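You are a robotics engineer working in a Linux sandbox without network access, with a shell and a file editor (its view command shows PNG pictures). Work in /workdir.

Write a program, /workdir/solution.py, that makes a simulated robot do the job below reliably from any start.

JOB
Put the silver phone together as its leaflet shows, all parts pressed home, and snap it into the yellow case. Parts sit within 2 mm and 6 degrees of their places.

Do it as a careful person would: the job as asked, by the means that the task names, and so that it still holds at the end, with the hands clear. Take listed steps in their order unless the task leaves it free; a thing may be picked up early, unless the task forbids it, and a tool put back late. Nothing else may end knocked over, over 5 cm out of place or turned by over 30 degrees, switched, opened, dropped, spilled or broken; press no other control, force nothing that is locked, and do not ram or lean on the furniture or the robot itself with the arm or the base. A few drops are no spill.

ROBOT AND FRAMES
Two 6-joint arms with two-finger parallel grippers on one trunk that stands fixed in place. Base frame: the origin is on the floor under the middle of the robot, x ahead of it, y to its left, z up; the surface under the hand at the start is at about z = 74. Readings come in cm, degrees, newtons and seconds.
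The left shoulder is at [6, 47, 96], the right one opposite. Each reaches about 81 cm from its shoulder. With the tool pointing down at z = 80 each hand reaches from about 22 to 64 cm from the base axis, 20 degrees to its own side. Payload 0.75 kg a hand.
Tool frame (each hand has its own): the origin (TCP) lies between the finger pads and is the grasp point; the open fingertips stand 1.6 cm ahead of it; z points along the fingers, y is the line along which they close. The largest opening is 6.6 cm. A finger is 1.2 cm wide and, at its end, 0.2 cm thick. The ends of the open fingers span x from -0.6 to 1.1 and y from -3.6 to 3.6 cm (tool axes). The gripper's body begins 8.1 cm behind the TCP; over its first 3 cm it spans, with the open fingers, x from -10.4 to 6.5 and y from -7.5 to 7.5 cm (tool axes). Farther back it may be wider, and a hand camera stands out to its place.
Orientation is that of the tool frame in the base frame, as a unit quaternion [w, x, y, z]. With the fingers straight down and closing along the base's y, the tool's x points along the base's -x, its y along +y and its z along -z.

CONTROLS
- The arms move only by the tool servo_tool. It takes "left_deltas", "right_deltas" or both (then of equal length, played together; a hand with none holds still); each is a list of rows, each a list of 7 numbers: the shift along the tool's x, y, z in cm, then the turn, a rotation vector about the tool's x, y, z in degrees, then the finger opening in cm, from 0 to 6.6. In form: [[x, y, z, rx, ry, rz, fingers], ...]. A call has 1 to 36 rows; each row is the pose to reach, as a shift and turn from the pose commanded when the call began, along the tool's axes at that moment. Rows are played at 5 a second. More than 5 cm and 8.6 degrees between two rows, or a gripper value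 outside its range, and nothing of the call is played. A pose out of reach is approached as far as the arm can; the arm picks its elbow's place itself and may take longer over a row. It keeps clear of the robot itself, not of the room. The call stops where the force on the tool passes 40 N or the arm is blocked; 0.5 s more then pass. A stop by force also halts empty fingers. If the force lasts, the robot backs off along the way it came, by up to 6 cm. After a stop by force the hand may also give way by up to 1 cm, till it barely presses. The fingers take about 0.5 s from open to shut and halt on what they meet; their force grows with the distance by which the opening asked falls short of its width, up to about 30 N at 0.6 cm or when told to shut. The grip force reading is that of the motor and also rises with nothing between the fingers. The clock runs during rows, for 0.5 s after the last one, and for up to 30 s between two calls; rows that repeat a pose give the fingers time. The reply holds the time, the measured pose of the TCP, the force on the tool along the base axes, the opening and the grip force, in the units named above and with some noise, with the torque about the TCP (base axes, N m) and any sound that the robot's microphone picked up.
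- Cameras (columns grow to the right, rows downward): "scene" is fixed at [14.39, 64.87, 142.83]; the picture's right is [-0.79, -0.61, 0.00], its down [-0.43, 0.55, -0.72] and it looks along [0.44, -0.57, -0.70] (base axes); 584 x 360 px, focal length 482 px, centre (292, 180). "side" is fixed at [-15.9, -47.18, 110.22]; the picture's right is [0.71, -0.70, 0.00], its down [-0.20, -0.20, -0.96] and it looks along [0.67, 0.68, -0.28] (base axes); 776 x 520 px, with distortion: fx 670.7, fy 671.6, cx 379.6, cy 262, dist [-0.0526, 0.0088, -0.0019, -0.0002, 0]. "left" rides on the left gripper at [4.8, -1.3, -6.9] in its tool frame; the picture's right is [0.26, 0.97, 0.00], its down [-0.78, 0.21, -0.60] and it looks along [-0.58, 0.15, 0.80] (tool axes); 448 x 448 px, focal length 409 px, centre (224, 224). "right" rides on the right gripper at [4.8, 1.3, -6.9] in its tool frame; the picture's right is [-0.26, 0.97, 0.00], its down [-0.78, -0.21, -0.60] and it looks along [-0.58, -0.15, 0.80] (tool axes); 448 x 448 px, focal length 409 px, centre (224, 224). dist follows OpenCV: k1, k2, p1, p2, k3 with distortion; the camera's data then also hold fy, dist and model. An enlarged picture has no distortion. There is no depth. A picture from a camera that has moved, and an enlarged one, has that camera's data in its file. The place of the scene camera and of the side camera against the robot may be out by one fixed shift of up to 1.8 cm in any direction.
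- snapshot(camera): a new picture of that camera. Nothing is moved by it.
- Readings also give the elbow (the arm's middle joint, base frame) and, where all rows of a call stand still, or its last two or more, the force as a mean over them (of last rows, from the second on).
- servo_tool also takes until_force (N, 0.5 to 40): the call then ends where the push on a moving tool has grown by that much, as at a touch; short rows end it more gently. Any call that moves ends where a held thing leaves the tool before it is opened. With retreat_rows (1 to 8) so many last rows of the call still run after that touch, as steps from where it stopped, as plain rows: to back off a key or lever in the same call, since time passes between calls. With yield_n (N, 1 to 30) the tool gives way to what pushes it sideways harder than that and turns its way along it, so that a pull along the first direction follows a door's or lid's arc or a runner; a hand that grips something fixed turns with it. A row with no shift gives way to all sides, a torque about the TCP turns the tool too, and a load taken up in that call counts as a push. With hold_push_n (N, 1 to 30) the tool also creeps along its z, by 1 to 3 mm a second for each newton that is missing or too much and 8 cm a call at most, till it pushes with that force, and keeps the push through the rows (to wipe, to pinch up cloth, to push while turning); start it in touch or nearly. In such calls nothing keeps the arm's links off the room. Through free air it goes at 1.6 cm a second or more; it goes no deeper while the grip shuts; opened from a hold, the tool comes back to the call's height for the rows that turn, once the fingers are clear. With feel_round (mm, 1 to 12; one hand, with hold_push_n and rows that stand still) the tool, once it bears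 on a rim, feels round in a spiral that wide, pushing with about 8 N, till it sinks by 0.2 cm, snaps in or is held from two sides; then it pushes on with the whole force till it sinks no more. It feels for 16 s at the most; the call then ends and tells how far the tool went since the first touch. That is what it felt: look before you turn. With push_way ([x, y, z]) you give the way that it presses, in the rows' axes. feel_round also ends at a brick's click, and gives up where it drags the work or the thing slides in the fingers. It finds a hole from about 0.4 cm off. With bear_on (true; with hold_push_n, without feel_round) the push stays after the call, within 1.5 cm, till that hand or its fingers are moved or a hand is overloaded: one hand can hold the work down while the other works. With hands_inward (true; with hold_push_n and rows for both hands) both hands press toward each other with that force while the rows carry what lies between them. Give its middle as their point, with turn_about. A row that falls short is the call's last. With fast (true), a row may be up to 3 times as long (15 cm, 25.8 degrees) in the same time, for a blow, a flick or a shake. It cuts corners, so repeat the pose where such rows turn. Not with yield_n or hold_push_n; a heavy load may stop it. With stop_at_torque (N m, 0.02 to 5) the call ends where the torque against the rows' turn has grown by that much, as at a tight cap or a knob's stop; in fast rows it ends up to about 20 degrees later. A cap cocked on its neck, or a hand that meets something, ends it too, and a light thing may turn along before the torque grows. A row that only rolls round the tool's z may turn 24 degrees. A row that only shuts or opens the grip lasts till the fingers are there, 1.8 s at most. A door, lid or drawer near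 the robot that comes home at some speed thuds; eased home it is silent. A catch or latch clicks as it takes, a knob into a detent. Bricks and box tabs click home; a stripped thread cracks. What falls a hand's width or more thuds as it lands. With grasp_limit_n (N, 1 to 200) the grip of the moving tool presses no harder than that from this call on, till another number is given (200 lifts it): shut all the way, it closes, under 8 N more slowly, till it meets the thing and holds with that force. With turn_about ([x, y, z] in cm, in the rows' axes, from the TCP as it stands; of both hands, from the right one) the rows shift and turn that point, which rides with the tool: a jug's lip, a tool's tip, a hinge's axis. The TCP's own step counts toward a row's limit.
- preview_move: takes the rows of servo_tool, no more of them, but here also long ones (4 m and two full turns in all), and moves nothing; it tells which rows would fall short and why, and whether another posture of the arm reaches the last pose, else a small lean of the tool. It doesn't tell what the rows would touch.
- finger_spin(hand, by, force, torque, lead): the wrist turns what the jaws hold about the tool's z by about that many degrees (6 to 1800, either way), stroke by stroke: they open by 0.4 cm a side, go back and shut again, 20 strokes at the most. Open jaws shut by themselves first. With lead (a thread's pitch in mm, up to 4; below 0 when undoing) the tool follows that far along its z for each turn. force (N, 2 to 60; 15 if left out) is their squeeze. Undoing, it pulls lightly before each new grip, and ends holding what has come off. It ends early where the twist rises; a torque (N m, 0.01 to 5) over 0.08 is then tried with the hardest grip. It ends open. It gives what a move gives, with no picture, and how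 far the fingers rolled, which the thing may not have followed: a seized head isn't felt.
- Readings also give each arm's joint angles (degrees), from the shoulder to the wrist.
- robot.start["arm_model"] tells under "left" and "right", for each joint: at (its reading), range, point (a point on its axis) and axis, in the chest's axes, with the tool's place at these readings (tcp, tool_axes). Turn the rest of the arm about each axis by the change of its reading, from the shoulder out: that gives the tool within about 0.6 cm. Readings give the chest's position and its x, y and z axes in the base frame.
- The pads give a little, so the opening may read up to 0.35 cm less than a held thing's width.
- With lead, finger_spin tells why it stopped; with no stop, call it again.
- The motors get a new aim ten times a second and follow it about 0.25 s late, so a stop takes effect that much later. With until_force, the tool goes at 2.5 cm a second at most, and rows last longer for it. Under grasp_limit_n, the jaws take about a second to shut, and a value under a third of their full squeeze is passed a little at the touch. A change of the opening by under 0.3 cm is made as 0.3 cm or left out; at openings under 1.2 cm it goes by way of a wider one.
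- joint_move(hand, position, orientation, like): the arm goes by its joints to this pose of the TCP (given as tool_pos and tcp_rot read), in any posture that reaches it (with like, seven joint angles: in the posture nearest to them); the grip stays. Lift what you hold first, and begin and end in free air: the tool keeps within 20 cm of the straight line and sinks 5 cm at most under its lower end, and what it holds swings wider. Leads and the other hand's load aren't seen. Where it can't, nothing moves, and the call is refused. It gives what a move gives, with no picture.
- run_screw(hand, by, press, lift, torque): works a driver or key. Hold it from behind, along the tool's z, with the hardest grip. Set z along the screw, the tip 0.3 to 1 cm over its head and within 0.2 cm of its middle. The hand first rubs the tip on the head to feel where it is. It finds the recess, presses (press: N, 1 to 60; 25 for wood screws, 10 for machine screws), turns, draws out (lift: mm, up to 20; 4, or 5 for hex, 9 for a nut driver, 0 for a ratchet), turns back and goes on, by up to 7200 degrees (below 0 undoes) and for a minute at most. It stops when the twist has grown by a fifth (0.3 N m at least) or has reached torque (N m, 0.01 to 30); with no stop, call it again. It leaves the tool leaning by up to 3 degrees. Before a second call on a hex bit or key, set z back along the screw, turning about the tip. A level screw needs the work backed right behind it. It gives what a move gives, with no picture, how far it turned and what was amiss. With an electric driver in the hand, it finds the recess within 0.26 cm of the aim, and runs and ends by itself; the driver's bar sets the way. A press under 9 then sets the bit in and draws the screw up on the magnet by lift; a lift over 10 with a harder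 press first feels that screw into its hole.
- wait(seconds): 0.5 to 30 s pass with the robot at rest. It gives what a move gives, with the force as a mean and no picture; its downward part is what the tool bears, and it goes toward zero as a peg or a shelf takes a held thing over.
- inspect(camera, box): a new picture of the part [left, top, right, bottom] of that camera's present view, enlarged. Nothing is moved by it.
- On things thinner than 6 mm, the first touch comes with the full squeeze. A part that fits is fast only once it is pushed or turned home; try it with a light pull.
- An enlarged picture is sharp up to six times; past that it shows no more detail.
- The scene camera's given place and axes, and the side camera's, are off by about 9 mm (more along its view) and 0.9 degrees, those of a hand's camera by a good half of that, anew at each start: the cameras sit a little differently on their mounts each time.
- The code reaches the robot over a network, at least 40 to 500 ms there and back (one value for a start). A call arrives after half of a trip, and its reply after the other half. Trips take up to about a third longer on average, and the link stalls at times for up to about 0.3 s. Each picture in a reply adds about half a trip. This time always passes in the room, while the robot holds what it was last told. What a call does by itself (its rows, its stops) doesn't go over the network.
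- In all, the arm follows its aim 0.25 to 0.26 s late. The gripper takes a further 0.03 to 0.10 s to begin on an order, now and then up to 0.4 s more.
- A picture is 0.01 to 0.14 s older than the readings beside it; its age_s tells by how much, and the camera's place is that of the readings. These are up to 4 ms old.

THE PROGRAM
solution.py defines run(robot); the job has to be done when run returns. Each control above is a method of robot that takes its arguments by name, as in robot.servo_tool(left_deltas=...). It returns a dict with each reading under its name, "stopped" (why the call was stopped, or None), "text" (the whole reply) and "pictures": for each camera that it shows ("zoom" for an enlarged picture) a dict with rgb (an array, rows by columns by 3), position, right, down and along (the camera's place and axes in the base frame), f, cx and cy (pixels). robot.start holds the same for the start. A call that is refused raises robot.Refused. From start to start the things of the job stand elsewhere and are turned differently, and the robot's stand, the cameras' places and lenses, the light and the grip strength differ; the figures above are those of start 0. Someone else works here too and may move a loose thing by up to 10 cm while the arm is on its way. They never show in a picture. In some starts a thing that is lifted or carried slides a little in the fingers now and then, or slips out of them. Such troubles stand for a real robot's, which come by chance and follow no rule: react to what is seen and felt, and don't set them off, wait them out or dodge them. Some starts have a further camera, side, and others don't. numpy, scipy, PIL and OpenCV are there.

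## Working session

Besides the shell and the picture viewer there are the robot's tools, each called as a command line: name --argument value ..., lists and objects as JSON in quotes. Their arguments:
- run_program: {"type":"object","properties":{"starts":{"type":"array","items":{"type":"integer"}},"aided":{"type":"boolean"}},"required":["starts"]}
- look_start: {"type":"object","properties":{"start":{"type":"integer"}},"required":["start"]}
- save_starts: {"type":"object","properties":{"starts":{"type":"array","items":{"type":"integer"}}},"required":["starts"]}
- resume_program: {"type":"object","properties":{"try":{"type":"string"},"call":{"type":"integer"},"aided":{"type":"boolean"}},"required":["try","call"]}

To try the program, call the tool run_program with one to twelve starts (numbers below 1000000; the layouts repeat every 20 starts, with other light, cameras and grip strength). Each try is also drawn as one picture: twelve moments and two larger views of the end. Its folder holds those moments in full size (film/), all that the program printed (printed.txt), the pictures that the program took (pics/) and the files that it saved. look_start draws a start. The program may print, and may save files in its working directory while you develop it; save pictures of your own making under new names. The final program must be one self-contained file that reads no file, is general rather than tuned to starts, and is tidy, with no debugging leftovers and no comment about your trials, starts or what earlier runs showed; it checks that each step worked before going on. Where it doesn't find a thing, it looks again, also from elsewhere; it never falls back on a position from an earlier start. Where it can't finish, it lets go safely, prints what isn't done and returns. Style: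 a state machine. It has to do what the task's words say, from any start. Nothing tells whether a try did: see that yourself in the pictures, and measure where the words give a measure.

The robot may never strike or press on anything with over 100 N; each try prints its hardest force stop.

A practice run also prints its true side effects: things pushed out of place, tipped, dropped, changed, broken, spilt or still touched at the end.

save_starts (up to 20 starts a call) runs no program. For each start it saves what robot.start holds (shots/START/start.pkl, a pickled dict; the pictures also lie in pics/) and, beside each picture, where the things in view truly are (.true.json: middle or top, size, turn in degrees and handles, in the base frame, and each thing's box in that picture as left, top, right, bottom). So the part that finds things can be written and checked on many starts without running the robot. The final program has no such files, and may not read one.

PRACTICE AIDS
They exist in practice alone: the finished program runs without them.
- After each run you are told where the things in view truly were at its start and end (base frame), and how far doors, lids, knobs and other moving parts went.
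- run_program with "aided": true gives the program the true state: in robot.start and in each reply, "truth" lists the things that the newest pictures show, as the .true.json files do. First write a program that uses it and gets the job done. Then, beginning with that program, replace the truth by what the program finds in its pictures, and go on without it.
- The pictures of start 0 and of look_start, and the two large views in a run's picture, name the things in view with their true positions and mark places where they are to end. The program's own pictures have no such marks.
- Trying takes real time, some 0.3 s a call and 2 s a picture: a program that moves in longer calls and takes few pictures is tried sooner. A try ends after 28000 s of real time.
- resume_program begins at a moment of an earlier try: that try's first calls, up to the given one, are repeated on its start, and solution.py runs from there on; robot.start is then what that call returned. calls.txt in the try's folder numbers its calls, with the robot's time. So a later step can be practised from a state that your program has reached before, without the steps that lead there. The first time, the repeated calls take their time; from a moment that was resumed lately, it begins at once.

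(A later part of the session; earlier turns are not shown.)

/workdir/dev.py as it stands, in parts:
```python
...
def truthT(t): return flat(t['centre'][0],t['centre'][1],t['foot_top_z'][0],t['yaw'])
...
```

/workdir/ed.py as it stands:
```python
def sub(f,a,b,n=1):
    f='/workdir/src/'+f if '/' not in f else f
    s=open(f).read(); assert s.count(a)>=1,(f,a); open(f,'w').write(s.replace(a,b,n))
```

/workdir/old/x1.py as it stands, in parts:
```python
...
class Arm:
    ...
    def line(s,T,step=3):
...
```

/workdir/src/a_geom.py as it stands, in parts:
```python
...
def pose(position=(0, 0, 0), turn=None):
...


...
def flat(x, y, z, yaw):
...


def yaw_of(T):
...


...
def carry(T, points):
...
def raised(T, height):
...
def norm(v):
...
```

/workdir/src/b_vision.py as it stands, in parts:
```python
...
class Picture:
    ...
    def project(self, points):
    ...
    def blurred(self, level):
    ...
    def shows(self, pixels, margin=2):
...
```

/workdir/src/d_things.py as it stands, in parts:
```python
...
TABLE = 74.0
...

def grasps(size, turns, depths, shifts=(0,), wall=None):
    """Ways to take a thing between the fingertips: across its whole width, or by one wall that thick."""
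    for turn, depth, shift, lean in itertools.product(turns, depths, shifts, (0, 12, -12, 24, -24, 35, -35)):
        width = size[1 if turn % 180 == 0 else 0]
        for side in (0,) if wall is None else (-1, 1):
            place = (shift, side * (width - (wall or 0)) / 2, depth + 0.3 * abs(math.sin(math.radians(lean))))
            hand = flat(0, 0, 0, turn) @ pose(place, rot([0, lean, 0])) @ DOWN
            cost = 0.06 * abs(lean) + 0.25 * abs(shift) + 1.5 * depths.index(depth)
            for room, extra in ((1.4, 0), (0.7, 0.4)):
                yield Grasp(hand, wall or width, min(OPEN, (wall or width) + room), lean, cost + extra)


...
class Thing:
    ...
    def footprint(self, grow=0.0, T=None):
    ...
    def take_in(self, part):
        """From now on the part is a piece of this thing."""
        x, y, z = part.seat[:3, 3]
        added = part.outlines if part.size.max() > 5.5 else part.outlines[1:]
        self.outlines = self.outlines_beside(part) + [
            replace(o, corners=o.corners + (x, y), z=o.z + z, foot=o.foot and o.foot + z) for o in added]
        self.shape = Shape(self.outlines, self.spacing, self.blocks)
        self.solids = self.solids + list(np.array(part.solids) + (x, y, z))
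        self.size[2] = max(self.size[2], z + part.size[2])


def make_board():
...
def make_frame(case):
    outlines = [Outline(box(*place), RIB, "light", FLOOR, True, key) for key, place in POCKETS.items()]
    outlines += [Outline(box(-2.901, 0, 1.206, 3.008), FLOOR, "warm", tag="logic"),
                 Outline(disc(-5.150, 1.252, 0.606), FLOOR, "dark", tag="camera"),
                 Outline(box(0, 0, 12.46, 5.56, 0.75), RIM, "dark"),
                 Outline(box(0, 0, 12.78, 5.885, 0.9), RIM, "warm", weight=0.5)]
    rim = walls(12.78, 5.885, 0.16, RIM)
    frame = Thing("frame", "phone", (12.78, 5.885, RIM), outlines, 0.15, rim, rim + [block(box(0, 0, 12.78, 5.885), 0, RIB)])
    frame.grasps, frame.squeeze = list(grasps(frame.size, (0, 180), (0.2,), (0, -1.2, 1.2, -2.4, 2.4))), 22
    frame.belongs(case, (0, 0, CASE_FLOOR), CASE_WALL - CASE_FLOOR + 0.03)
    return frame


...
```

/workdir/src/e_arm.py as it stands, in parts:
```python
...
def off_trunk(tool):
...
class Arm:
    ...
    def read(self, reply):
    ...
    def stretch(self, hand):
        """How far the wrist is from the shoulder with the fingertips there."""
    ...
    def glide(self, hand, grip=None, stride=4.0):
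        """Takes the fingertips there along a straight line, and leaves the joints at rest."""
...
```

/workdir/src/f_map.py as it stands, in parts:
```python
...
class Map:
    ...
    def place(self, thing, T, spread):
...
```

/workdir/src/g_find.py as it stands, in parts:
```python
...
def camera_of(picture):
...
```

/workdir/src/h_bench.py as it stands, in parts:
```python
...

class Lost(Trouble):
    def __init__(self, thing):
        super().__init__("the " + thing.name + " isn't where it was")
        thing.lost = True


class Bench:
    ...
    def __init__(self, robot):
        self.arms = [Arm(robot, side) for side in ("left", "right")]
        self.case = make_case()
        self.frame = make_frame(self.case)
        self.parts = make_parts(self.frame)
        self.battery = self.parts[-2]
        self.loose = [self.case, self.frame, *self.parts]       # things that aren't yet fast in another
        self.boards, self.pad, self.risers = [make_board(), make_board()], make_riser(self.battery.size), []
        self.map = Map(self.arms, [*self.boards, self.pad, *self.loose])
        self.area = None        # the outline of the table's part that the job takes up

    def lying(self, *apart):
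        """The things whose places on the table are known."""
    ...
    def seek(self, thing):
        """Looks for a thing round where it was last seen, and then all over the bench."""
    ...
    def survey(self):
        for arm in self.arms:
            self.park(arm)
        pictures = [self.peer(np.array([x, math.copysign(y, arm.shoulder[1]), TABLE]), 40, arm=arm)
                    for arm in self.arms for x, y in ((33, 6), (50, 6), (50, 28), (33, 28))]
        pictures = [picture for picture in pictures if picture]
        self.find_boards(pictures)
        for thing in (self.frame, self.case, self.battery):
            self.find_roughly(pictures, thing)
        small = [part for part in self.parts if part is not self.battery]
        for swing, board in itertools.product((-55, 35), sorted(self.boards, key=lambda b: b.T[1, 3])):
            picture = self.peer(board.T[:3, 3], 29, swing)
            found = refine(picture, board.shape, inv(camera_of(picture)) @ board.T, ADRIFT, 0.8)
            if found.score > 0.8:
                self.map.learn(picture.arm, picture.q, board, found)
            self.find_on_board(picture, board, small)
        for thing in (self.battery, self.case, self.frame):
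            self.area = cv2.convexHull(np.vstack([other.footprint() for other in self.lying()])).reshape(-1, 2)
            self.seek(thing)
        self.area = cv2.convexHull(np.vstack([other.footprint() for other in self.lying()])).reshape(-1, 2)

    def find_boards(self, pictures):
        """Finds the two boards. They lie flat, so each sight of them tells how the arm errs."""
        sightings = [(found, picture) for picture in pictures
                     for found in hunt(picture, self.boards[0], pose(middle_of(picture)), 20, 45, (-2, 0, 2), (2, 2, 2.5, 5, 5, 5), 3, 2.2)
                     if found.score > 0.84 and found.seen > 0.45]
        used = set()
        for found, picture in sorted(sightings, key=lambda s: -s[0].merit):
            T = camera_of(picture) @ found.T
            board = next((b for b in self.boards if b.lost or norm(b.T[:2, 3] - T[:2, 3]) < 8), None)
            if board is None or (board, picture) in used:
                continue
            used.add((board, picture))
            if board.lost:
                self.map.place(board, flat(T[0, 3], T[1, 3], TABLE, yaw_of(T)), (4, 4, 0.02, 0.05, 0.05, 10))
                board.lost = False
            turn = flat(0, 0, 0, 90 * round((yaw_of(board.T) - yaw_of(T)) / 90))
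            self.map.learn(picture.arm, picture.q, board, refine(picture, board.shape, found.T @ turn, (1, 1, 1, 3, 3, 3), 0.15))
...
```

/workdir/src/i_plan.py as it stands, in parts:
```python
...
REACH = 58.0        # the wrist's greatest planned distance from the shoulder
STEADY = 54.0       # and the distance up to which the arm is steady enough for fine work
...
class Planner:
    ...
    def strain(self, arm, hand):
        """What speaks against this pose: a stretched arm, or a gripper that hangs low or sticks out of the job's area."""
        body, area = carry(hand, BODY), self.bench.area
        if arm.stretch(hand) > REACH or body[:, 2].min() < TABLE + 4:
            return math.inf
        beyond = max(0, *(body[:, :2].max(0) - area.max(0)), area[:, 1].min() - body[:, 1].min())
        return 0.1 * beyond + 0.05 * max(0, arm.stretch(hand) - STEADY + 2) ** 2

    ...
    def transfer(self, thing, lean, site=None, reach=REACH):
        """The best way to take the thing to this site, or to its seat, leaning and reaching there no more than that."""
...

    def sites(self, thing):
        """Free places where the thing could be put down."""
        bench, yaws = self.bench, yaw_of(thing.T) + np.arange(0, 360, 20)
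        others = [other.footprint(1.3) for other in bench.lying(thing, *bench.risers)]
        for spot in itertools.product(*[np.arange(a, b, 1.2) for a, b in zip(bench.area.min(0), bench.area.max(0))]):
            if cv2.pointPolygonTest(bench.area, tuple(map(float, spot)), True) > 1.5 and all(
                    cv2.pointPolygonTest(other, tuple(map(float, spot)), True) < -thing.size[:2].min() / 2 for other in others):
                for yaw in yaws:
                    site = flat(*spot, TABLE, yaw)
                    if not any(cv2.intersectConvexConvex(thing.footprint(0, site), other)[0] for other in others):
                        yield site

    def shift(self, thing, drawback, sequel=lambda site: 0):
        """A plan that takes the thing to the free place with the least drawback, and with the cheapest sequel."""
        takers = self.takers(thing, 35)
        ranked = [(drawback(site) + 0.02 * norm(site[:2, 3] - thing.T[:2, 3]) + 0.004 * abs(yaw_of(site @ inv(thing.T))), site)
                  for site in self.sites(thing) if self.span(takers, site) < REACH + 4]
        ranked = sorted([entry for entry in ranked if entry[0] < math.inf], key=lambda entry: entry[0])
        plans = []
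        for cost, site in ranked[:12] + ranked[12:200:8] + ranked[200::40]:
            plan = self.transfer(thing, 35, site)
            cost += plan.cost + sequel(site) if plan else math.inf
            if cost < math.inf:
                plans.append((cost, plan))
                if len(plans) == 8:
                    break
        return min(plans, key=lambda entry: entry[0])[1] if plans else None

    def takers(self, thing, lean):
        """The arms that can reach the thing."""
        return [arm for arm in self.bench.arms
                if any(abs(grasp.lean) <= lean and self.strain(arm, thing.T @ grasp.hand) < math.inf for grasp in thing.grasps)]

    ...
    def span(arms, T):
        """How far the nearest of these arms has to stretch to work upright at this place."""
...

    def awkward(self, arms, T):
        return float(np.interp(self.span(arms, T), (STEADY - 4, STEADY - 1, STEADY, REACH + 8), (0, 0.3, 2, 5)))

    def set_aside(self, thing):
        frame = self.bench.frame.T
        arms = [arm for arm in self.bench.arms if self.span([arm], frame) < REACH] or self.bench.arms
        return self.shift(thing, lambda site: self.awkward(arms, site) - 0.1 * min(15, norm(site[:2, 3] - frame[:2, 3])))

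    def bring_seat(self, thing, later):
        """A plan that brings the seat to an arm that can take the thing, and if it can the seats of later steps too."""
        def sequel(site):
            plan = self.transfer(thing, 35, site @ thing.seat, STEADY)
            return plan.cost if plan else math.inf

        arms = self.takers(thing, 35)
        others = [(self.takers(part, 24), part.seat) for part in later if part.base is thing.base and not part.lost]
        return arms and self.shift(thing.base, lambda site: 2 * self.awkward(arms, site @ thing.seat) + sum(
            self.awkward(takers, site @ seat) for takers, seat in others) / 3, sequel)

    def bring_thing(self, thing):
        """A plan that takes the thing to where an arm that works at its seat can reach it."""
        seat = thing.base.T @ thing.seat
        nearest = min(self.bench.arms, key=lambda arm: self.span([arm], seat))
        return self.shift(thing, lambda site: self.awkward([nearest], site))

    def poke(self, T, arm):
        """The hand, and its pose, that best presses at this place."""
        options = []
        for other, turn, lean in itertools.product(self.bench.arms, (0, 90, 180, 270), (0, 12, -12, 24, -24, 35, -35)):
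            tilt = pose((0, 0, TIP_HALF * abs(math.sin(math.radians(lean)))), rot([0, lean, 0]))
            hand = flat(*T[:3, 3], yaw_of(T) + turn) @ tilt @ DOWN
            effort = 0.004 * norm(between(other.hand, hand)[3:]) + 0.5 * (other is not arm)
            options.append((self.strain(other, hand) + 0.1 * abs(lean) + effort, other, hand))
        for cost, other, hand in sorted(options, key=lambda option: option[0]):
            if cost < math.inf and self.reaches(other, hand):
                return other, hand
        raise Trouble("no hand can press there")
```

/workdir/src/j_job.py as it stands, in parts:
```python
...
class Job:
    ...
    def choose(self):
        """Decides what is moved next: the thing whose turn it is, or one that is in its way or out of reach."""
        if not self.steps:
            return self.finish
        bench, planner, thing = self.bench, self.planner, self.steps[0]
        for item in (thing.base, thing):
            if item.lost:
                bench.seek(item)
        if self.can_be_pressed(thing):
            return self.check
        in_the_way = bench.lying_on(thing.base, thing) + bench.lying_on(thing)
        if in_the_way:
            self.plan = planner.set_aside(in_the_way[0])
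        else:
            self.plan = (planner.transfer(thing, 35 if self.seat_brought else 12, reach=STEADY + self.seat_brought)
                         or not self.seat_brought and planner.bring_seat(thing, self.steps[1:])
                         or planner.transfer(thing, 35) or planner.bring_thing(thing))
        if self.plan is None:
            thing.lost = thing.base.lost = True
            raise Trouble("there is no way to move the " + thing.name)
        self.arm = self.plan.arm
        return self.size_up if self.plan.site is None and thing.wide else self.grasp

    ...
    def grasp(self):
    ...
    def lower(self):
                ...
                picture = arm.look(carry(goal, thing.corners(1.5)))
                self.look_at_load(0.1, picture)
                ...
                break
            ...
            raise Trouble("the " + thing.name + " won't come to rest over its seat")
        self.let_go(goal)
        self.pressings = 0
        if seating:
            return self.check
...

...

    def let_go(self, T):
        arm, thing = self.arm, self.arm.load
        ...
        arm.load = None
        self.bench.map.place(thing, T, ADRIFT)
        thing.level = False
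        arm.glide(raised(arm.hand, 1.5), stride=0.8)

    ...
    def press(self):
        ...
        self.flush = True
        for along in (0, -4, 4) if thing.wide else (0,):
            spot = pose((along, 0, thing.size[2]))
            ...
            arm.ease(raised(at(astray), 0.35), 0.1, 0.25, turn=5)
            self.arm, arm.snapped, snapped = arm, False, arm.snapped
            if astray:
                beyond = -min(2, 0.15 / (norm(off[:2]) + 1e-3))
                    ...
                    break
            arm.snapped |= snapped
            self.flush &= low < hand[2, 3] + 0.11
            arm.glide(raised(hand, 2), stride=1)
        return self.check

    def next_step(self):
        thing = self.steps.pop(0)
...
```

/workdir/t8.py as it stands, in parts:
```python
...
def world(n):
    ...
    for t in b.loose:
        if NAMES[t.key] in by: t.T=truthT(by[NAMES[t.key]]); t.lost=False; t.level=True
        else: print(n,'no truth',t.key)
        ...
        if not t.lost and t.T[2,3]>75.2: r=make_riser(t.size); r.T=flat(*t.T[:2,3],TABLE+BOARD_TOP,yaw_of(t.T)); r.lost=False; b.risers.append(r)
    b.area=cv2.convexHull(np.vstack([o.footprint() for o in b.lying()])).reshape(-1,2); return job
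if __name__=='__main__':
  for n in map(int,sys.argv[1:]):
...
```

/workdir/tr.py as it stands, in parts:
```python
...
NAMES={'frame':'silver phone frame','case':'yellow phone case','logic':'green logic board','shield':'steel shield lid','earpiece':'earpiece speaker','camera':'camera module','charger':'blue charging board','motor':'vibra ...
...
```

```bash
cd /workdir && cut -c1-190 runs/039_start5/log.txt | grep -v "ease 0"
```

```text
[397] t=540 NEXT_STEP battery
[397] t=540 CHOOSE screen
  plan screen right turn 180 at [0.   0.   0.09] lean -12 cost 1.04 seat cpu 0.0
[397] t=540 SIZE_UP screen
  [399] see frame s0.96 v0.58 (36.92,-0.67,74.03) yaw -70.4 tilt 0.2 moved [ 0.02 -0.    0.   -0.22  0.03  0.25] true [36.7, -0.6] z[74.0, 74.6] yaw -71.0 tilt 0
[399] t=544 GRASP screen
  [401] see screen s0.98 v0.74 (56.65,-27.01,75.24) yaw -110.9 tilt 0.5 moved [ 0.06 -0.01 -0.06 -0.42  0.18  0.25] true [56.3, -26.9] z[75.3, 75.6] yaw -111.0 tilt 0
  [403] see screen s0.93 v0.76 (56.63,-27.05,75.23) yaw -110.9 tilt 0.6 moved [ 0.07 -0.   -0.06 -0.49  0.23  0.08] true [56.3, -26.9] z[75.3, 75.6] yaw -111.0 tilt 0
  [405] ease 1 calls [0.1  0.08 0.03 0.2 ] -> [-0.04  0.03  0.01 -0.08] 0.026947355967308795
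  [406] follow screen s0.93 v0.77 [ 0.01  0.    0.01 -0.07  0.01  0.01]
  [411] held s0.97 v0.69 moved [-0.07 -0.    0.05  0.24 -0.28 -0.3 ] opening 5.71 (56.48,-26.98,77.62) yaw -110.8 tilt 1.0 true [56.2, -26.9] z[77.6, 78.0] yaw -111.0 tilt 1
[411] t=558 LOWER screen
  [413] see frame s0.86 v0.20 (36.96,-0.65,74.03) yaw -70.1 tilt 0.4 moved [-0.01  0.02 -0.   -0.28  0.22  0.34] true [36.7, -0.6] z[74.0, 74.6] yaw -71.0 tilt 0
  [415] held s0.93 v0.69 moved [-0.01  0.   -0.    0.06 -0.06 -0.04] opening 5.71 (36.96,-0.82,77.82) yaw -70.6 tilt 0.3 true [36.7, -0.7] z[77.8, 78.1] yaw -71.0 tilt 0
  [418] held s0.97 v0.69 moved [-0.01  0.   -0.01  0.01 -0.    0.04] opening 5.71 (36.85,-0.76,74.75) yaw -70.4 tilt 0.5 true [36.6, -0.7] z[74.7, 75.0] yaw -70.0 tilt 0
  [423] ease 5 calls [ 0.08  0.09  0.04 -0.02] -> [-0.04  0.01  0.03 -0.16] 0.04098731812898393
[425] t=577 CHECK screen
  [428] see screen s1.00 v0.75 (36.95,-0.66,74.73) yaw -70.8 tilt 0.4 moved [-0.01  0.01  0.01 -0.03 -0.42 -0.51] true [36.7, -0.6] z[74.7, 75.0] yaw -71.0 tilt 0
[428] t=580 PRESS screen
  [433] bear 14.0 [ 0.   -0.07  0.1 ] low 0.08 [-3.2 -4.4 17.4]
  [434] heard: snap
  [435] bear 21.0 [-0.03 -0.15  0.01] low -0.03 [ 6.   9.  27.1]
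  [444] bear 14.0 [ 0.01 -0.01 -0.1 ] low -0.13 [ 3.2 -4.4 20.3]
  [446] bear 21.0 [-0.04  0.18 -0.04] low -0.12 [ 2.6 -3.2 24.4]
  [448] bear 27.0 [0.02 0.03 0.14] low -0.16 [ 5.5 -8.7 34.3]
  [456] bear 14.0 [-0.04 -0.14 -0.01] low -0.06 [ 2.4  3.3 20.2]
  [458] bear 21.0 [-0.06 -0.14  0.01] low -0.07 [ 3.4  4.1 26.8]
  [460] bear 27.0 [-0.05 -0.13 -0.02] low -0.06 [ 1.3  0.  30.2]
[461] t=642 CHECK screen
  [464] see screen s0.94 v0.61 (36.90,-0.63,74.56) yaw -70.3 tilt 0.6 moved [-0.05 -0.03 -0.04  0.59  0.27 -0.05] true [36.6, -0.6] z[74.6, 74.8] yaw -71.0 tilt 0
[464] t=645 NEXT_STEP screen
[464] t=645 CHOOSE frame
  plan case right turn 90 at [ 6.55 -0.    0.52] lean -24 cost 1.89 site (43.22,-14.88,74.00) yaw -108.9 tilt 0.0 cpu 0.3
[464] t=645 GRASP frame
  [466] see case s1.00 v0.25 (56.96,-5.99,73.82) yaw -88.9 tilt 0.8 moved [ 0.05  0.06 -0.24  3.11 -0.31  0.02] true [56.6, -5.9] z[74.0, 74.9] yaw -89.0 tilt 0
  [468] see case s1.00 v0.18 (56.81,-5.96,74.01) yaw -89.1 tilt 0.2 moved [-0.    0.01  0.01  0.04  0.14  0.03] true [56.6, -5.9] z[74.0, 74.9] yaw -89.0 tilt 0
  [471] ease 2 calls [ 0.06  0.18  0.14 -0.12] -> [0.09 0.01 0.02 0.05] 0.13626932408791959
  [472] follow case s0.86 v0.17 [-0.01  0.08  0.02 -0.05 -0.01  0.07]
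  [477] held s0.85 v0.10 moved [-0.01 -0.12 -0.06 -1.1  -0.02  0.18] opening 0.1 (56.81,-6.11,77.50) yaw -88.9 tilt 1.1 true [56.5, -6.1] z[77.4, 78.4] yaw -89.0 tilt 0
[477] t=661 LOWER frame
  [479] held s0.85 v0.10 moved [ 0.    0.01 -0.   -0.31  0.15 -0.15] opening 0.1 (43.25,-14.86,77.45) yaw -109.0 tilt 0.4 true [43.0, -14.8] z[77.3, 78.4] yaw -109.0 tilt 1
  [483] ease 2 calls [-0.04  0.02 -0.12 -0.18] -> [-0.07  0.11 -0.08 -0.4 ] 0.0
  [488] see case s1.00 v0.23 (43.45,-15.14,73.76) yaw -109.0 tilt 2.2 moved [ 0.17  0.31 -0.24  2.14  0.44 -0.13] true [43.0, -15.0] z[74.0, 74.9] yaw -110.0 tilt 0
[488] t=675 CHOOSE frame
  plan frame right turn 0 at [0.  0.  0.2] lean 0 cost 0.70 seat cpu 0.0
[488] t=675 SIZE_UP frame
  [490] see case s1.00 v0.58 (43.31,-15.13,73.90) yaw -109.5 tilt 0.1 moved [ 0.03 -0.11  0.13 -2.36 -0.46 -0.48] true [43.0, -15.0] z[74.0, 74.9] yaw -110.0 tilt 0
[490] t=680 GRASP frame
  [492] see frame s1.00 v0.55 (36.90,-0.59,74.06) yaw -70.4 tilt 0.2 moved [-0.1  -0.02  0.03 -0.02  0.17 -0.15] true [36.6, -0.6] z[74.0, 74.6] yaw -71.0 tilt 0
  [494] see frame s1.00 v0.58 (36.89,-0.59,74.05) yaw -70.4 tilt 0.2 moved [-0.02 -0.01  0.02 -0.02  0.21 -0.01] true [36.6, -0.6] z[74.0, 74.6] yaw -71.0 tilt 0
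  [499] ease 4 calls [0.03 0.1  0.22 0.06] -> [0.03 0.06 0.05 0.06] 0.22412995837538574
  [500] follow frame s1.00 v0.58 [ 0.01 -0.01  0.    0.05  0.01 -0.  ]
  [505] held s0.99 v0.50 moved [-0.    0.   -0.03 -0.07  0.02 -0.08] opening 5.81 (36.79,-0.79,77.36) yaw -70.6 tilt 0.6 true [36.5, -0.8] z[77.2, 78.0] yaw -71.0 tilt 1
[505] t=698 LOWER frame
  [507] see case s1.00 v0.14 (43.37,-15.07,73.98) yaw -109.8 tilt 0.1 moved [-0.07  0.03 -0.01 -0.04 -0.04 -0.26] true [43.0, -15.0] z[74.0, 74.9] yaw -110.0 tilt 0
  [509] held s1.00 v0.50 moved [ 0.   -0.    0.    0.05  0.08 -0.02] opening 5.81 (43.32,-15.18,77.55) yaw -109.6 tilt 0.1 true [43.0, -15.1] z[77.5, 78.2] yaw -110.0 tilt 0
  [512] held s1.00 v0.50 moved [-0.02  0.    0.01  0.05 -0.06  0.04] opening 5.81 (43.40,-15.16,74.93) yaw -109.4 tilt 0.1 true [43.1, -15.1] z[74.9, 75.6] yaw -110.0 tilt 0
  [513] ease 1 calls [-0.09  0.03 -0.09  0.08] -> [-0.04 -0.01 -0.05  0.01] 0.0
[515] t=710 CHECK frame
  [517] see case s1.00 v0.67 (43.31,-15.14,73.94) yaw -109.5 tilt 0.1 moved [ 0.06 -0.04 -0.05 -0.01 -0.08  0.09] true [43.0, -15.0] z[74.0, 74.9] yaw -110.0 tilt 0
  [517] see frame s0.98 v0.55 (43.35,-15.00,74.35) yaw -109.4 tilt 0.1 moved [-0.14 -0.01  0.11  0.06  0.18  0.11] true [43.0, -15.0] z[74.3, 74.9] yaw -110.0 tilt 0
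[517] t=711 PRESS frame
  [521] ease 1 calls [-0.09 -0.06 -0.36  0.01] -> [-0.04  0.01 -0.14  0.01] 0.0
  [523] bear 5 [0.04 0.03 0.16] low 0.14 [ 1.3  2.1 13.4]
  [524] heard: snap
  [525] bear 14.0 [-0.02 -0.04  0.06] low 0.07 [ 5.   5.2 19.1]
  [532] bear 14.0 [ 0.05 -0.03  0.05] low 0.07 [ 2.9  3.3 19.7]
  [534] bear 21.0 [ 0.04 -0.04  0.04] low 0.05 [-1.7 -1.6 23. ]
  [536] bear 27.0 [-0.   -0.07  0.05] low 0.05 [ 6.4  5.4 30.8]
  [542] ease 1 calls [-0.08 -0.1  -0.19 -0.04] -> [0.06 0.04 0.01 0.05] 0.008842682949065761
  [544] bear 14.0 [-0.09 -0.03  0.04] low 0.05 [ 0.6  0.8 20.1]
  [546] bear 21.0 [-0.06 -0.03  0.04] low 0.04 [ 3.4  3.3 29.2]
  [548] bear 27.0 [-0.05 -0.03  0.05] low 0.05 [ 1.8  1.9 28.6]
[549] t=763 CHECK frame
  [552] see case s1.00 v0.69 (43.30,-15.14,73.92) yaw -109.4 tilt 0.1 moved [ 0.02 -0.02 -0.06 -0.02 -0.08  0.12] true [43.0, -15.0] z[74.0, 74.9] yaw -110.0 tilt 0
  [552] see frame s0.94 v0.56 (43.38,-14.90,74.31) yaw -109.3 tilt 0.2 moved [-0.24 -0.01  0.21 -0.14 -0.05  0.05] true [43.0, -15.0] z[74.2, 74.8] yaw -110.0 tilt 0
[552] t=766 NEXT_STEP frame
[552] t=766 CHOOSE -
  plan frame right turn 0 at [0.  0.  0.2] lean 0 cost 0.70 seat cpu 0.0
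[552] t=766 FINISH -
```

```bash
cd /workdir && python3 - <<'P'
from ed import sub
f='j_job.py'
sub(f,"for along in (0, -4, 4) if thing.wide else (0,):","for along in (0, -4, 4) if thing.wide and self.pressings > 1 else (0,):")
sub(f,"""            self.arm, arm.snapped, snapped = arm, False, arm.snapped
""","""            self.arm = arm
""")
sub(f,"""            arm.snapped |= snapped
""","")
sub(f,"""            arm.glide(raised(hand, 2), stride=1)
        return self.check""","""            arm.glide(raised(hand, 2), stride=1)
            if arm.snapped:
                break
        return self.check""")
sub(f,"""        self.let_go(goal)
        self.pressings = 0
""","""        self.let_go(goal, not seating)
        self.pressings = 0
""")
sub(f,"def let_go(self, T):","def let_go(self, T, level=False):")
sub(f,"""        self.bench.map.place(thing, T, ADRIFT)
        thing.level = False""","""        self.bench.map.place(thing, T, FLAT if level else ADRIFT)
        thing.level = level""")
f='i_plan.py'
s=open('src/'+f).read()
a=s.index('    def sites(self'); b=s.index('    def shift(self')
s=s[:a]+'''    def sites(self, thing):
        """Free places where the thing could be put down, each with a cost for being cramped or far out."""
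        bench, yaws = self.bench, yaw_of(thing.T) + np.arange(0, 360, 20)
        others = [(other.footprint(0.6), other.footprint(1.3)) for other in bench.lying(thing, *bench.risers)]
        low, high = bench.area.min(0) - (1, 0), bench.area.max(0) + (1, 0)
        for spot in itertools.product(*[np.arange(a, b, 1.2).tolist() for a, b in zip(low, high)]):
            if all(cv2.pointPolygonTest(near, spot, True) < -thing.size[:2].min() / 2 for near, _ in others):
                for yaw in yaws:
                    site = flat(*spot, TABLE, yaw)
                    print_ = thing.footprint(0, site)
                    meets = lambda k: any(cv2.intersectConvexConvex(print_, other[k])[0] for other in others)
                    if np.all((low < print_) & (print_ < high)) and not meets(0):
                        yield 0.5 * meets(1) + 0.1 * max(0, 1.5 - cv2.pointPolygonTest(bench.area, spot, True)), site

'''.replace('print_','outline')+s[b:]
s=s.replace("ranked = [(drawback(site) + 0.02","ranked = [(cost + drawback(site) + 0.02").replace("for site in self.sites(thing) if","for cost, site in self.sites(thing) if")
open('src/'+f,'w').write(s)
s=open('t8.py').read()
s=s.replace("if NAMES[t.key] in by: t.T=truthT(by[NAMES[t.key]]);","if NAMES[t.key] in by: t.T=truthT(by[NAMES[t.key]]);")
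open('t8.py','w').write(s)
P
(timeout 500 python3 t8.py 0 1 2 3 4 5 6 7 8 9 > v/p1.txt 2>&1 &) ; timeout 500 python3 t8.py 10 11 12 13 14 15 16 17 18 19 > v/p2.txt 2>&1; sleep 5; cat v/p1.txt v/p2.txt | cut -c1-330; rm -f log.txt ck_*.pkl
```

```text
0 logi:l 46>48 | shie:l 44>48 | earp:l 33>46 | came:l 40>48 | fram:l12 47>54@(34,-3,-106) | char:r12 56>51 | moto:r 48>47 | spea:r 52>48 | batt:r12 56>50 | scre:r12 55>48 | case:l 55>44@(41,11,-78) | fram:l12 54>46 1s
1 batt:l 39>37@(35,23,-131) | logi:l 54>46 | shie:l 53>45 | earp:l 42>43 | came:l 50>45 | char:l12 57>48 | moto:r12 39>54 | fram:l 48>50@(29,3,-96) | spea:r 40>50 | batt:l 37>51 | scre:r 45>53 | case:r24 53>53@(37,7,92) | fram:l 50>50 2s
2 logi:l 41>50 | shie:l 36>50 | fram:r 51>51@(28,-1,-114) | earp:l24 32>54 | came:l 32>50 | char:r12 38>46 | moto:r12 32>46 | spea:r 31>46 | batt:l 55>52 | scre:r 39>51 | fram:l12 49>53 19s
3 fram:r 51>53@(31,-1,-90) | logi:l 50>52 | shie:l 47>51 | earp:l 37>49 | came:l 43>50 | char:r 41>48 | moto:r 37>47 | spea:r 38>49 | batt:l12 56>53 | scre:r 46>53 | case:r24 53>42@(42,-12,-43) | fram:r 53>50 1s
4 fram:r 43>49@(35,-7,-84) | logi:l24 54>51 | fram:r 49>49@(35,-7,-84) | shie:l24 50>51 | earp:l12 44>52 | came:l12 52>54 | char:r 40>45 | moto:r 35>44 | spea:r 37>47 | fram:r 49>44@(37,-15,-84) | batt:r35 54>53 | scre:r 45>44 | case:r12 54>42@(49,-21,171) | fram:r 44>50 2s
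5 fram:r12 52>51@(35,-1,-90) | logi:l12 54>51 | shie:l12 53>51 | earp:l 46>51 | came:l 55>52 | char:r 52>50 | moto:r 44>50 | spea:r 48>51 | batt:l12 41>54 | scre:r 53>54 | case:r24 54>36@(40,-15,-89) | fram:r 55>47 1s
6 logi:l12 44>51 | shie:l12 45>51 | earp:l 38>52 | came:l12 48>52 | char:r12 48>53 | moto:r12 45>52 | spea:r12 43>54 | fram:l12 54>47@(36,8,-105) | batt:l24 57>43 | fram:l12 47>55@(36,-3,-105) | scre:r 52>54 | case:l24 53>50@(40,11,-13) | fram:l12 55>46 2s
7 logi:l12 49>53 | shie:l12 48>53 | earp:l 40>53 | came:l12 46>50 | char:r 45>50 | moto:r 38>49 | spea:r 41>51 | fram:l12 54>47@(35,5,-86) | batt:l24 56>49 | fram:l12 47>54@(35,-3,-86) | scre:r 48>53 | case:l35 53>45@(39,9,-5) | fram:l12 54>47 1s
8 fram:r24 53>52@(39,3,-97) | logi:l 55>53 | shie:l 54>53 | earp:l 44>50 | came:l 52>52 | char:r12 43>51 | moto:r12 45>51 | spea:r12 40>52 | batt:r12 55>54 | scre:r12 48>54 | case:r24 54>39@(41,-13,-92) | fram:r24 52>44 1s
9 logi:l12 53>51 | shie:l12 51>51 | earp:l 43>53 | came:l 51>54 | char:r 39>43 | moto:r 39>42 | spea:r 39>44 | batt:l12 53>54 | scre:r 47>47 | case:r 55>45@(39,-10,-89) | fram:r 47>50 1s
10 logi:l12 48>54 | shie:l12 42>53 | earp:l12 35>51 | came:l12 39>53 | char:r 34>41 | moto:r 33>41 | spea:r 33>41 | fram:r 46>53@(31,0,174) | batt:l 41>52 | scre:r 41>53 | fram:r12 52>53 1s
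11 batt:l 47>46@(36,12,0) | logi:l 41>44 | shie:l 40>44 | earp:l 30>42 | came:l 39>42 | char:r 48>54 | moto:r 39>53 | spea:r12 40>52 | batt:l 45>48 | scre:r12 45>54 | fram:l 45>53 1s
12 logi:l 37>45 | shie:l 37>45 | earp:l 28>43 | came:l 37>44 | char:r12 45>52 | moto:r12 40>51 | spea:r12 39>53 | batt:l 37>48 | fram:l 48>53@(27,-2,-111) | scre:r 47>50 | fram:l12 50>52 8s
13 logi:l12 53>57 | shie:l12 51>57 | earp:l24 33>55 | came:l12 49>55 | char:r12 37>40 | moto:r12 29>39 | spea:r12 26>35 | FAIL there is no way to move the battery 82s
14 logi:l12 50>52 | shie:l12 49>52 | earp:l 41>53 | came:l12 47>51 | char:r12 42>51 | moto:r 40>54 | spea:r12 39>52 | batt:l12 50>54 | scre:r12 47>53 | fram:l12 54>49@(35,3,-92) | case:r35 56>55@(42,-7,-163) | fram:r12 54>50 2s
15 logi:l 37>43 | shie:l 37>43 | earp:l 27>41 | came:l 36>42 | char:r 49>53 | moto:r 38>52 | spea:r 43>54 | fram:l 46>53@(27,-1,-89) | batt:r 55>50 | scre:r 46>50 | fram:l 53>54 13s
16 logi:l 52>46 | shie:l 52>46 | earp:l 42>43 | came:l 51>45 | fram:l 48>50@(40,10,-119) | char:r24 48>52 | fram:l 50>53@(39,5,-99) | moto:r12 47>52 | spea:r12 46>54 | fram:l 53>49@(39,11,-99) | batt:l35 55>42 | fram:l 49>53@(39,5,-99) | scre:r24 47>54 | case:l12 55>45@(45,16,157) | fram:l 53>50 2s
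17 fram:r 48>51@(30,-2,-88) | logi:l 55>52 | shie:l 53>52 | earp:l 42>49 | came:l 50>50 | char:r 37>46 | moto:r 29>46 | spea:r 33>47 | batt:l12 31>54 | scre:r 39>51 | fram:r12 47>54 1s
18 logi:l 43>54 | shie:l 43>54 | earp:l 34>51 | came:l 43>52 | char:r 44>54 | moto:r 36>53 | spea:r12 36>53 | batt:l12 52>53 | scre:r12 42>54 | case:l12 56>39@(29,7,-87) | fram:l12 52>42 1s
19 batt:r 52>36@(30,-19,-108) | logi:l12 48>50 | shie:l12 46>52 | earp:l 39>52 | came:l12 46>53 | char:r12 43>49 | moto:r12 38>44 | spea:r 38>44 | batt:r 36>48 | scre:r 45>49 | fram:r12 45>54 1s
```

```bash
cd /workdir && cat > t9.py <<'E'
from t8 import *
def top(b,name,extra=()):
    im=np.full((360,600,3),255,np.uint8); P=lambda p:np.c_[300-6*np.array(p)[:,1],450-6*np.array(p)[:,0]].astype(np.int32)
    for sy,c in((47,(255,0,0)),(-47,(0,0,255))):
        for r in (54,58): cv2.circle(im,tuple(P([[6,sy]])[0].tolist()),6*r,c,1)
    cv2.line(im,(0,450-6*26),(600,450-6*26),(150,150,150),1)
    for t in b.lying():
        c={'case':(200,170,0),'frame':(0,150,150),'battery':(220,0,0)}.get(t.key,(0,0,0)); cv2.polylines(im,[P(t.footprint())],True,c,1+(t.key in('case','frame','battery')))
        if t.key not in('riser','board'): cv2.putText(im,t.key[:3],tuple(P([t.T[:2,3]])[0].tolist()),0,.35,c,1)
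    cv2.putText(im,name,(5,15),0,.6,(0,0,0),2); return im
if __name__=='__main__':
    ims=[top(world(int(n)).bench,n) for n in sys.argv[1:]]
    cv2.imwrite('v/a.png',np.vstack([np.hstack(ims[i:i+2]) for i in range(0,len(ims),2)])[:,:,::-1])
E
python3 t9.py 13 4 16 6 2 10
```

```text
(no output)
```

View /workdir/v/a.png

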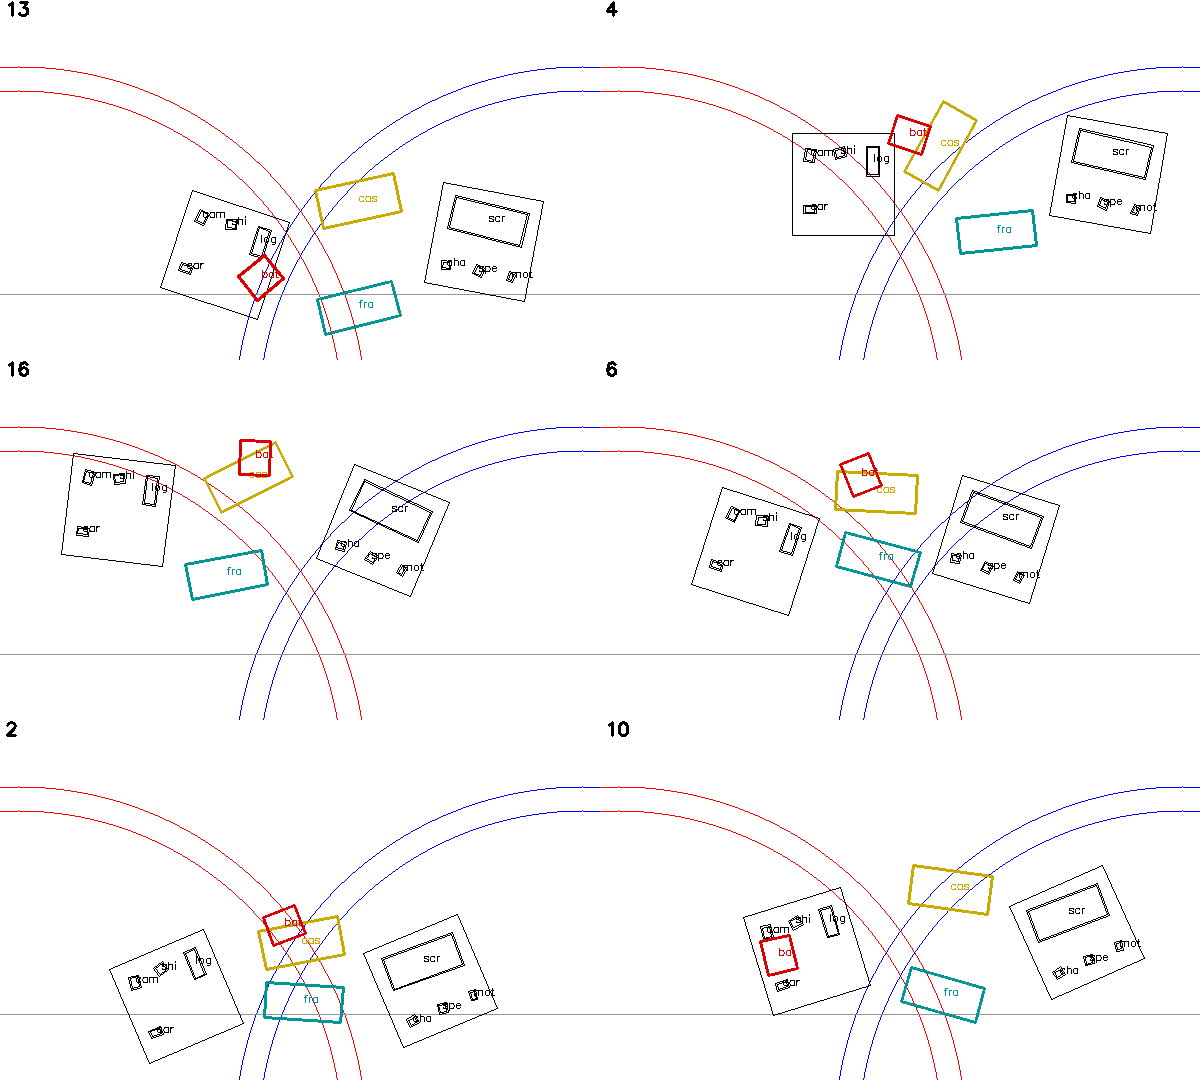

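```bash
cd /workdir && python3 - <<'P'
from ed import sub
f='h_bench.py'
sub(f,"""class Lost(Trouble):""","""CELL = 0.5      # the pitch of a grid over the table
GRID = np.mgrid[12:76:CELL, -52:52:CELL].transpose(1, 2, 0)


def cells_in(*outlines):
    chart = np.zeros(GRID.shape[:2], np.uint8)
    for outline in outlines:
        cv2.fillConvexPoly(chart, np.round((outline - GRID[0, 0])[:, ::-1] / CELL * 16).astype(np.int32), 1, shift=4)
    return chart > 0


class Lost(Trouble):""")
sub(f,"""        self.area = None        # the outline of the table's part that the job takes up
""","""        self.area = None        # the outline of the table's part that the job takes up
        self.usable = None      # the cells within that outline, and those round it that are bare table
""")
sub(f,"""            self.seek(thing)
        self.area = cv2.convexHull(np.vstack([other.footprint() for other in self.lying()])).reshape(-1, 2)
""","""            self.seek(thing)
        self.chart_table(pictures)

    def chart_table(self, pictures):
        \"\"\"Marks as usable what has the tint of the table between the things.\"\"\"
        self.area = cv2.convexHull(np.vstack([thing.footprint() for thing in self.lying()])).reshape(-1, 2)
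        between_things = (cells_in(self.area) & ~cells_in(*[thing.footprint(1.5) for thing in self.lying()])).ravel()
        spots = np.c_[GRID.reshape(-1, 2), np.full(GRID.size // 2, TABLE)]
        views, votes = np.zeros(len(spots)), np.zeros(len(spots))
        for picture in pictures:
            pixels = picture.project(carry(inv(camera_of(picture)), spots))
            shown = picture.shows(pixels)
            if np.sum(shown & between_things) > 40:
                colour = picture.blurred(1)[tuple(pixels[shown].astype(int).T[::-1])] + 3
                tint = colour / colour.sum(1, keepdims=True)
                views[shown] += 1
                votes[shown] += np.linalg.norm(tint - np.median(tint[between_things[shown]], axis=0), axis=1) < 0.04
        self.usable = cells_in(self.area) | (votes > 0.6 * views).reshape(GRID.shape[:2])
""")
f='d_things.py'
sub(f,"def grasps(size, turns, depths, shifts=(0,), wall=None):","def grasps(size, turns, depths, shifts=(0,), wall=None, drawback=0):")
sub(f,"cost = 0.06 * abs(lean)","cost = drawback + 0.06 * abs(lean)")
sub(f,"""    frame.grasps, frame.squeeze = list(grasps(frame.size, (0, 180), (0.2,), (0, -1.2, 1.2, -2.4, 2.4))), 22
""","""    frame.grasps = [*grasps(frame.size, (0, 180), (0.2,), (0, -1.2, 1.2, -2.4, 2.4)), *grasps(frame.size, (0, 180), (0.38,), (0.6,), 0.16, 6)]
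    frame.squeeze = 22
""")
sub(f,"""        self.size[2] = max(self.size[2], z + part.size[2])
""","""        self.size[2] = max(self.size[2], z + part.size[2])
        self.grasps = [grasp for grasp in self.grasps if grasp.width > 1]       # now too heavy to be held by one wall
""")
f='i_plan.py'
sub(f,"if arm.stretch(hand) > REACH or body[:, 2].min() < TABLE + 4:","if arm.stretch(hand) > REACH or body[:, 2].min() < TABLE + 4 or off_trunk(hand @ inv(TIP)) < 0:")
s=open('src/'+f).read()
a=s.index('    def sites(self'); b=s.index('    def takers(self')
s=s[:a]+'''    def sites(self, thing, arms):
        """Free places within these arms' reach where the thing could be put down, each with a cost for being cramped."""
        taken = cells_in(*[other.footprint() for other in self.bench.lying(thing)])
        room = CELL * cv2.distanceTransform(np.pad(self.bench.usable & ~taken, 1).astype(np.uint8), cv2.DIST_L2, 5)[1:-1, 1:-1]
        spots = GRID[::3, ::3][room[::3, ::3] > thing.size[:2].min() / 2]
        spots = spots[[self.span(arms, pose((*spot, TABLE))) < REACH + 4 for spot in spots]]
        points = np.stack(np.meshgrid(*[np.linspace(-s / 2, s / 2, int(s) + 2) for s in thing.size[:2]]), -1).reshape(-1, 2)
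        for yaw in yaw_of(thing.T) + np.arange(0, 360, 20):
            cells = np.round((spots[:, None] + points @ rot([0, 0, yaw])[:2, :2].T - GRID[0, 0]) / CELL).astype(int)
            gaps = room[tuple(cells.clip(0, np.array(room.shape) - 1).transpose(2, 0, 1))].min(1)
            for spot, gap in zip(spots[gaps > 0.9], gaps[gaps > 0.9]):
                yield 0.6 * max(0, 2 - gap), flat(*spot, TABLE, yaw)

    def shift(self, thing, drawback, sequel=lambda site: 0):
        """A plan that takes the thing to the free place with the least drawback, and with the cheapest sequel."""
        ranked = [(cost + drawback(site) + 0.02 * norm(site[:2, 3] - thing.T[:2, 3]) + 0.004 * abs(yaw_of(site @ inv(thing.T))), site)
                  for cost, site in self.sites(thing, self.takers(thing, 35))]
        ranked.sort(key=lambda entry: entry[0])
        plans = []
        for cost, site in ranked[:12] + ranked[12:200:8] + ranked[200:1000:40] + ranked[1000::200]:
            plan = self.transfer(thing, 35, site)
            cost += plan.cost + sequel(site) if plan else math.inf
            if cost < math.inf:
                plans.append((cost, plan))
                if len(plans) == 8:
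                    break
        return min(plans, key=lambda entry: entry[0])[1] if plans else None

'''+s[b:]
a=s.index('    def awkward(self'); b=s.index('    def poke(self')
s=s[:a]+'''    def awkward(self, arms, T):
        """How ill this place suits these arms: it may be far from them, or too near the trunk."""
        return float(np.interp(self.span(arms, T), (48, 52, STEADY, REACH, 66), (0, 0.3, 1, 2.5, 5)) + max(0, 28.5 - T[0, 3]))

    def set_aside(self, thing):
        frame = self.bench.frame.T
        arms = [arm for arm in self.bench.arms if self.span([arm], frame) < REACH] or self.bench.arms
        return self.shift(thing, lambda site: self.awkward(arms, site) - 0.1 * min(15, norm(site[:2, 3] - frame[:2, 3])))

    def bring_seat(self, steps, urgent):
        """A plan that brings the seats of these steps to the arms that can take their things, the first above all if that is urgent."""
        thing = steps[0]
        needs = [(self.takers(part, 35 if part is thing else 24) or self.bench.arms, part.seat, 3 if urgent and part is thing else 0.5)
                 for part in steps if part.base is thing.base and not part.lost]

        def drawback(site):
            return sum(weight * self.awkward(arms, site @ seat) for arms, seat, weight in needs)

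        def sequel(site):
            plan = self.transfer(thing, 35, site @ thing.seat)
            return plan.cost if plan else math.inf

        plan = self.shift(thing.base, drawback, sequel)
        return plan if plan and drawback(plan.site) < drawback(thing.base.T) - 1.2 else None

    def bring_thing(self, thing):
        """A plan that takes the thing to where an arm that works at its seat can reach it."""
        seat = thing.base.T @ thing.seat
        nearest = min(self.bench.arms, key=lambda arm: self.span([arm], seat))
        return self.shift(thing, lambda site: self.awkward([nearest], site))

'''+s[b:]
open('src/'+f,'w').write(s)
f='j_job.py'
sub(f,"""            self.plan = (planner.transfer(thing, 35 if self.seat_brought else 12, reach=STEADY + self.seat_brought)
                         or not self.seat_brought and planner.bring_seat(thing, self.steps[1:])
""","""            self.plan = (thing is bench.parts[0] and not self.seat_brought and planner.bring_seat(self.steps, False)
                         or planner.transfer(thing, 12, reach=STEADY + 1)
                         or not self.seat_brought and planner.bring_seat(self.steps, True)
                         or planner.transfer(thing, 35, reach=STEADY + 1)
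""")
s=open('t8.py').read()
s=s.replace("; return job","; b.usable=cells_in(b.area)|((GRID[...,0]>b.frame.T[0,3]-10)&(GRID[...,0]<b.area[:,0].max()+2)&(GRID[...,1]>b.area[:,1].min()-3)&(GRID[...,1]<b.area[:,1].max()+3)); return job")
open('t8.py','w').write(s)
P
(timeout 500 python3 t8.py 0 1 2 3 4 5 6 7 8 9 > v/p1.txt 2>&1 &) ; timeout 500 python3 t8.py 10 11 12 13 14 15 16 17 18 19 > v/p2.txt 2>&1; sleep 8; cat v/p1.txt v/p2.txt | sed 's/ | /|/g' | cut -c1-300; rm -f log.txt ck_*.pkl
```

```text
0 fram:l 50>54@(30,-1,-86)|logi:l 46>51|shie:l 44>51|earp:l 33>48|came:l 40>49|char:r12 56>51|moto:r 48>47|spea:r 52>48|batt:r12 56>49|scre:r12 55>48|fram:l12 48>55 1s
1 batt:l 39>35@(33,24,-131)|fram:l 48>50@(32,4,-96)|logi:l 54>48|shie:l 53>48|earp:l 42>46|came:l 50>47|char:r 44>52|moto:r 36>51|spea:r 40>52|batt:l 35>51|scre:r12 43>52|case:l35 54>27@(34,20,92)|fram:l 50>39 1s
2 fram:r 51>52@(30,-1,-74)|logi:l 41>51|shie:l 36>51|earp:l24 32>45@(39,26,23)|earp:l 39>48|came:l 32>49|char:r12 38>51|moto:r 29>47|spea:r 31>49|batt:l12 52>51|scre:r 39>52|fram:l12 49>53 2s
3 fram:r 51>53@(32,-1,-90)|logi:l 50>52|shie:l 47>52|earp:l 37>49|came:l 43>51|char:r 41>48|moto:r 37>47|spea:r 38>49|batt:l 53>55|scre:r 46>53|case:r24 53>37@(40,-14,-3)|fram:r 53>47 1s
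4 fram:r 43>51@(32,-2,-84)|logi:l12 57>51|shie:l12 54>49|earp:l 47>50|came:l 54>51|char:r 40>47|moto:r 35>46|spea:r 37>48|batt:r35 54>37@(40,-14,72)|batt:r 47>50|scre:r 45>51|case:r12 54>41@(42,-16,151)|fram:r 51>48 2s
5 fram:r12 52>52@(38,-1,-90)|logi:l12 54>53|shie:l12 53>53|earp:l 46>52|came:l 55>54|char:r 52>51|moto:r 44>51|spea:r 48>53|batt:l12 48>55|scre:r12 51>52|case:r24 54>34@(39,-16,-89)|fram:r 55>44 1s
6 fram:l12 54>50@(36,2,-85)|logi:l 49>52|shie:l 49>51|earp:l 38>49|came:l 47>50|char:r 52>53|moto:r 43>52|spea:r 47>54|fram:l 54>50@(38,8,-85)|batt:l24 57>47|fram:l 50>54@(36,2,-85)|scre:r12 48>54|case:l12 56>52@(46,10,-13)|fram:l 53>54 1s
7 fram:r 54>53@(32,-1,-86)|logi:l 53>52|shie:l 50>52|earp:l 40>49|came:l 47>50|char:r 45>48|moto:r 38>47|spea:r 41>49|batt:l12 57>53|scre:r 48>53|case:l35 53>30@(33,16,-85)|fram:l 54>41 1s
8 fram:r12 56>53@(39,-1,-97)|logi:l12 51>53|shie:l12 50>53|earp:l 44>54|came:l12 52>52|char:r 43>52|moto:r 40>51|spea:r 42>53|batt:r 51>54|scre:r12 49>53|case:r24 54>49@(44,-16,-172)|fram:r12 53>45 1s
9 fram:r 47>52@(30,-1,-80)|logi:l 56>51|shie:l 54>51|earp:l 43>48|came:l 51>49|char:r 39>48|moto:r 39>47|spea:r 39>49|batt:l 52>55|scre:r 47>52|fram:r12 47>54 1s
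10 fram:r 46>51@(30,-2,-86)|logi:l 50>52|shie:l 46>52|earp:l 37>50|came:l 42>51|char:r 34>46|moto:r 33>45|spea:r 33>47|batt:l 39>55|scre:r 41>51|fram:r12 47>53 1s
11 batt:l 47>45@(34,12,-60)|logi:l 41>44|shie:l 40>44|earp:l 30>42|came:l 39>42|char:r 48>54|moto:r 39>53|spea:r12 40>52|batt:l 45>48|scre:r12 46>55|fram:l 46>54 1s
12 fram:l 48>48@(30,5,-91)|logi:l 37>46|shie:l 37>46|earp:l 28>43|came:l 37>45|char:r 49>52|moto:r 38>52|spea:r 43>53|batt:l 37>48|scre:r12 43>53|fram:l12 45>52 1s
13 fram:r12 39>47@(30,-6,-76)|logi:l 49>55|shie:l 48>55|earp:l 37>52|came:l 45>53|char:r 34>44|moto:r 26>43|spea:r 29>46|FAIL there is no way to move the battery 13s
14 fram:l12 54>51@(34,0,-92)|logi:l 54>52|shie:l 52>52|earp:l 41>50|came:l 49>51|char:r 43>51|moto:r 40>50|spea:r 41>52|batt:l12 49>53|scre:r 49>54|case:l35 55>43@(42,4,97)|fram:l 57>54 1s
15 fram:l 46>54@(30,-1,-109)|logi:l 37>52|shie:l 37>52|earp:l 27>49|came:l 36>51|char:r 49>47|moto:r 38>47|spea:r 43>47|batt:r 55>51|scre:r 46>52|fram:l 54>54 1s
16 fram:l 48>53@(34,2,-99)|logi:l 52>51|shie:l 52>51|earp:l 42>49|came:l 51>50|char:r 55>52|moto:r 45>51|spea:r 50>53|fram:l 53>47@(34,10,-99)|batt:l35 55>40|fram:l12 44>55@(34,-4,-99)|scre:r 54>52|case:l12 55>40@(39,12,117)|fram:l12 55>52 2s
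17 fram:r 48>51@(30,-2,-88)|logi:l 55>52|shie:l 53>52|earp:l 42>50|came:l 50>51|char:r 37>46|moto:r 29>45|spea:r 33>47|batt:l12 31>55|scre:r 39>51|fram:r12 47>54 1s
18 fram:l12 52>50@(33,0,-78)|logi:l 43>51|shie:l 43>51|earp:l 34>48|came:l 43>49|char:r 44>51|moto:r 36>50|spea:r 40>52|batt:l 47>55|scre:r 46>55|case:l24 53>46@(44,11,-147)|fram:l 54>52 1s
19 batt:r 52>36@(28,-19,-108)|fram:r 49>52@(30,-1,-85)|logi:l 52>51|shie:l 50>51|earp:l 39>48|came:l 47>49|char:r 41>47|moto:r 35>47|spea:r 38>49|batt:r 36>51|scre:r 45>52|fram:r12 48>54 1s
```

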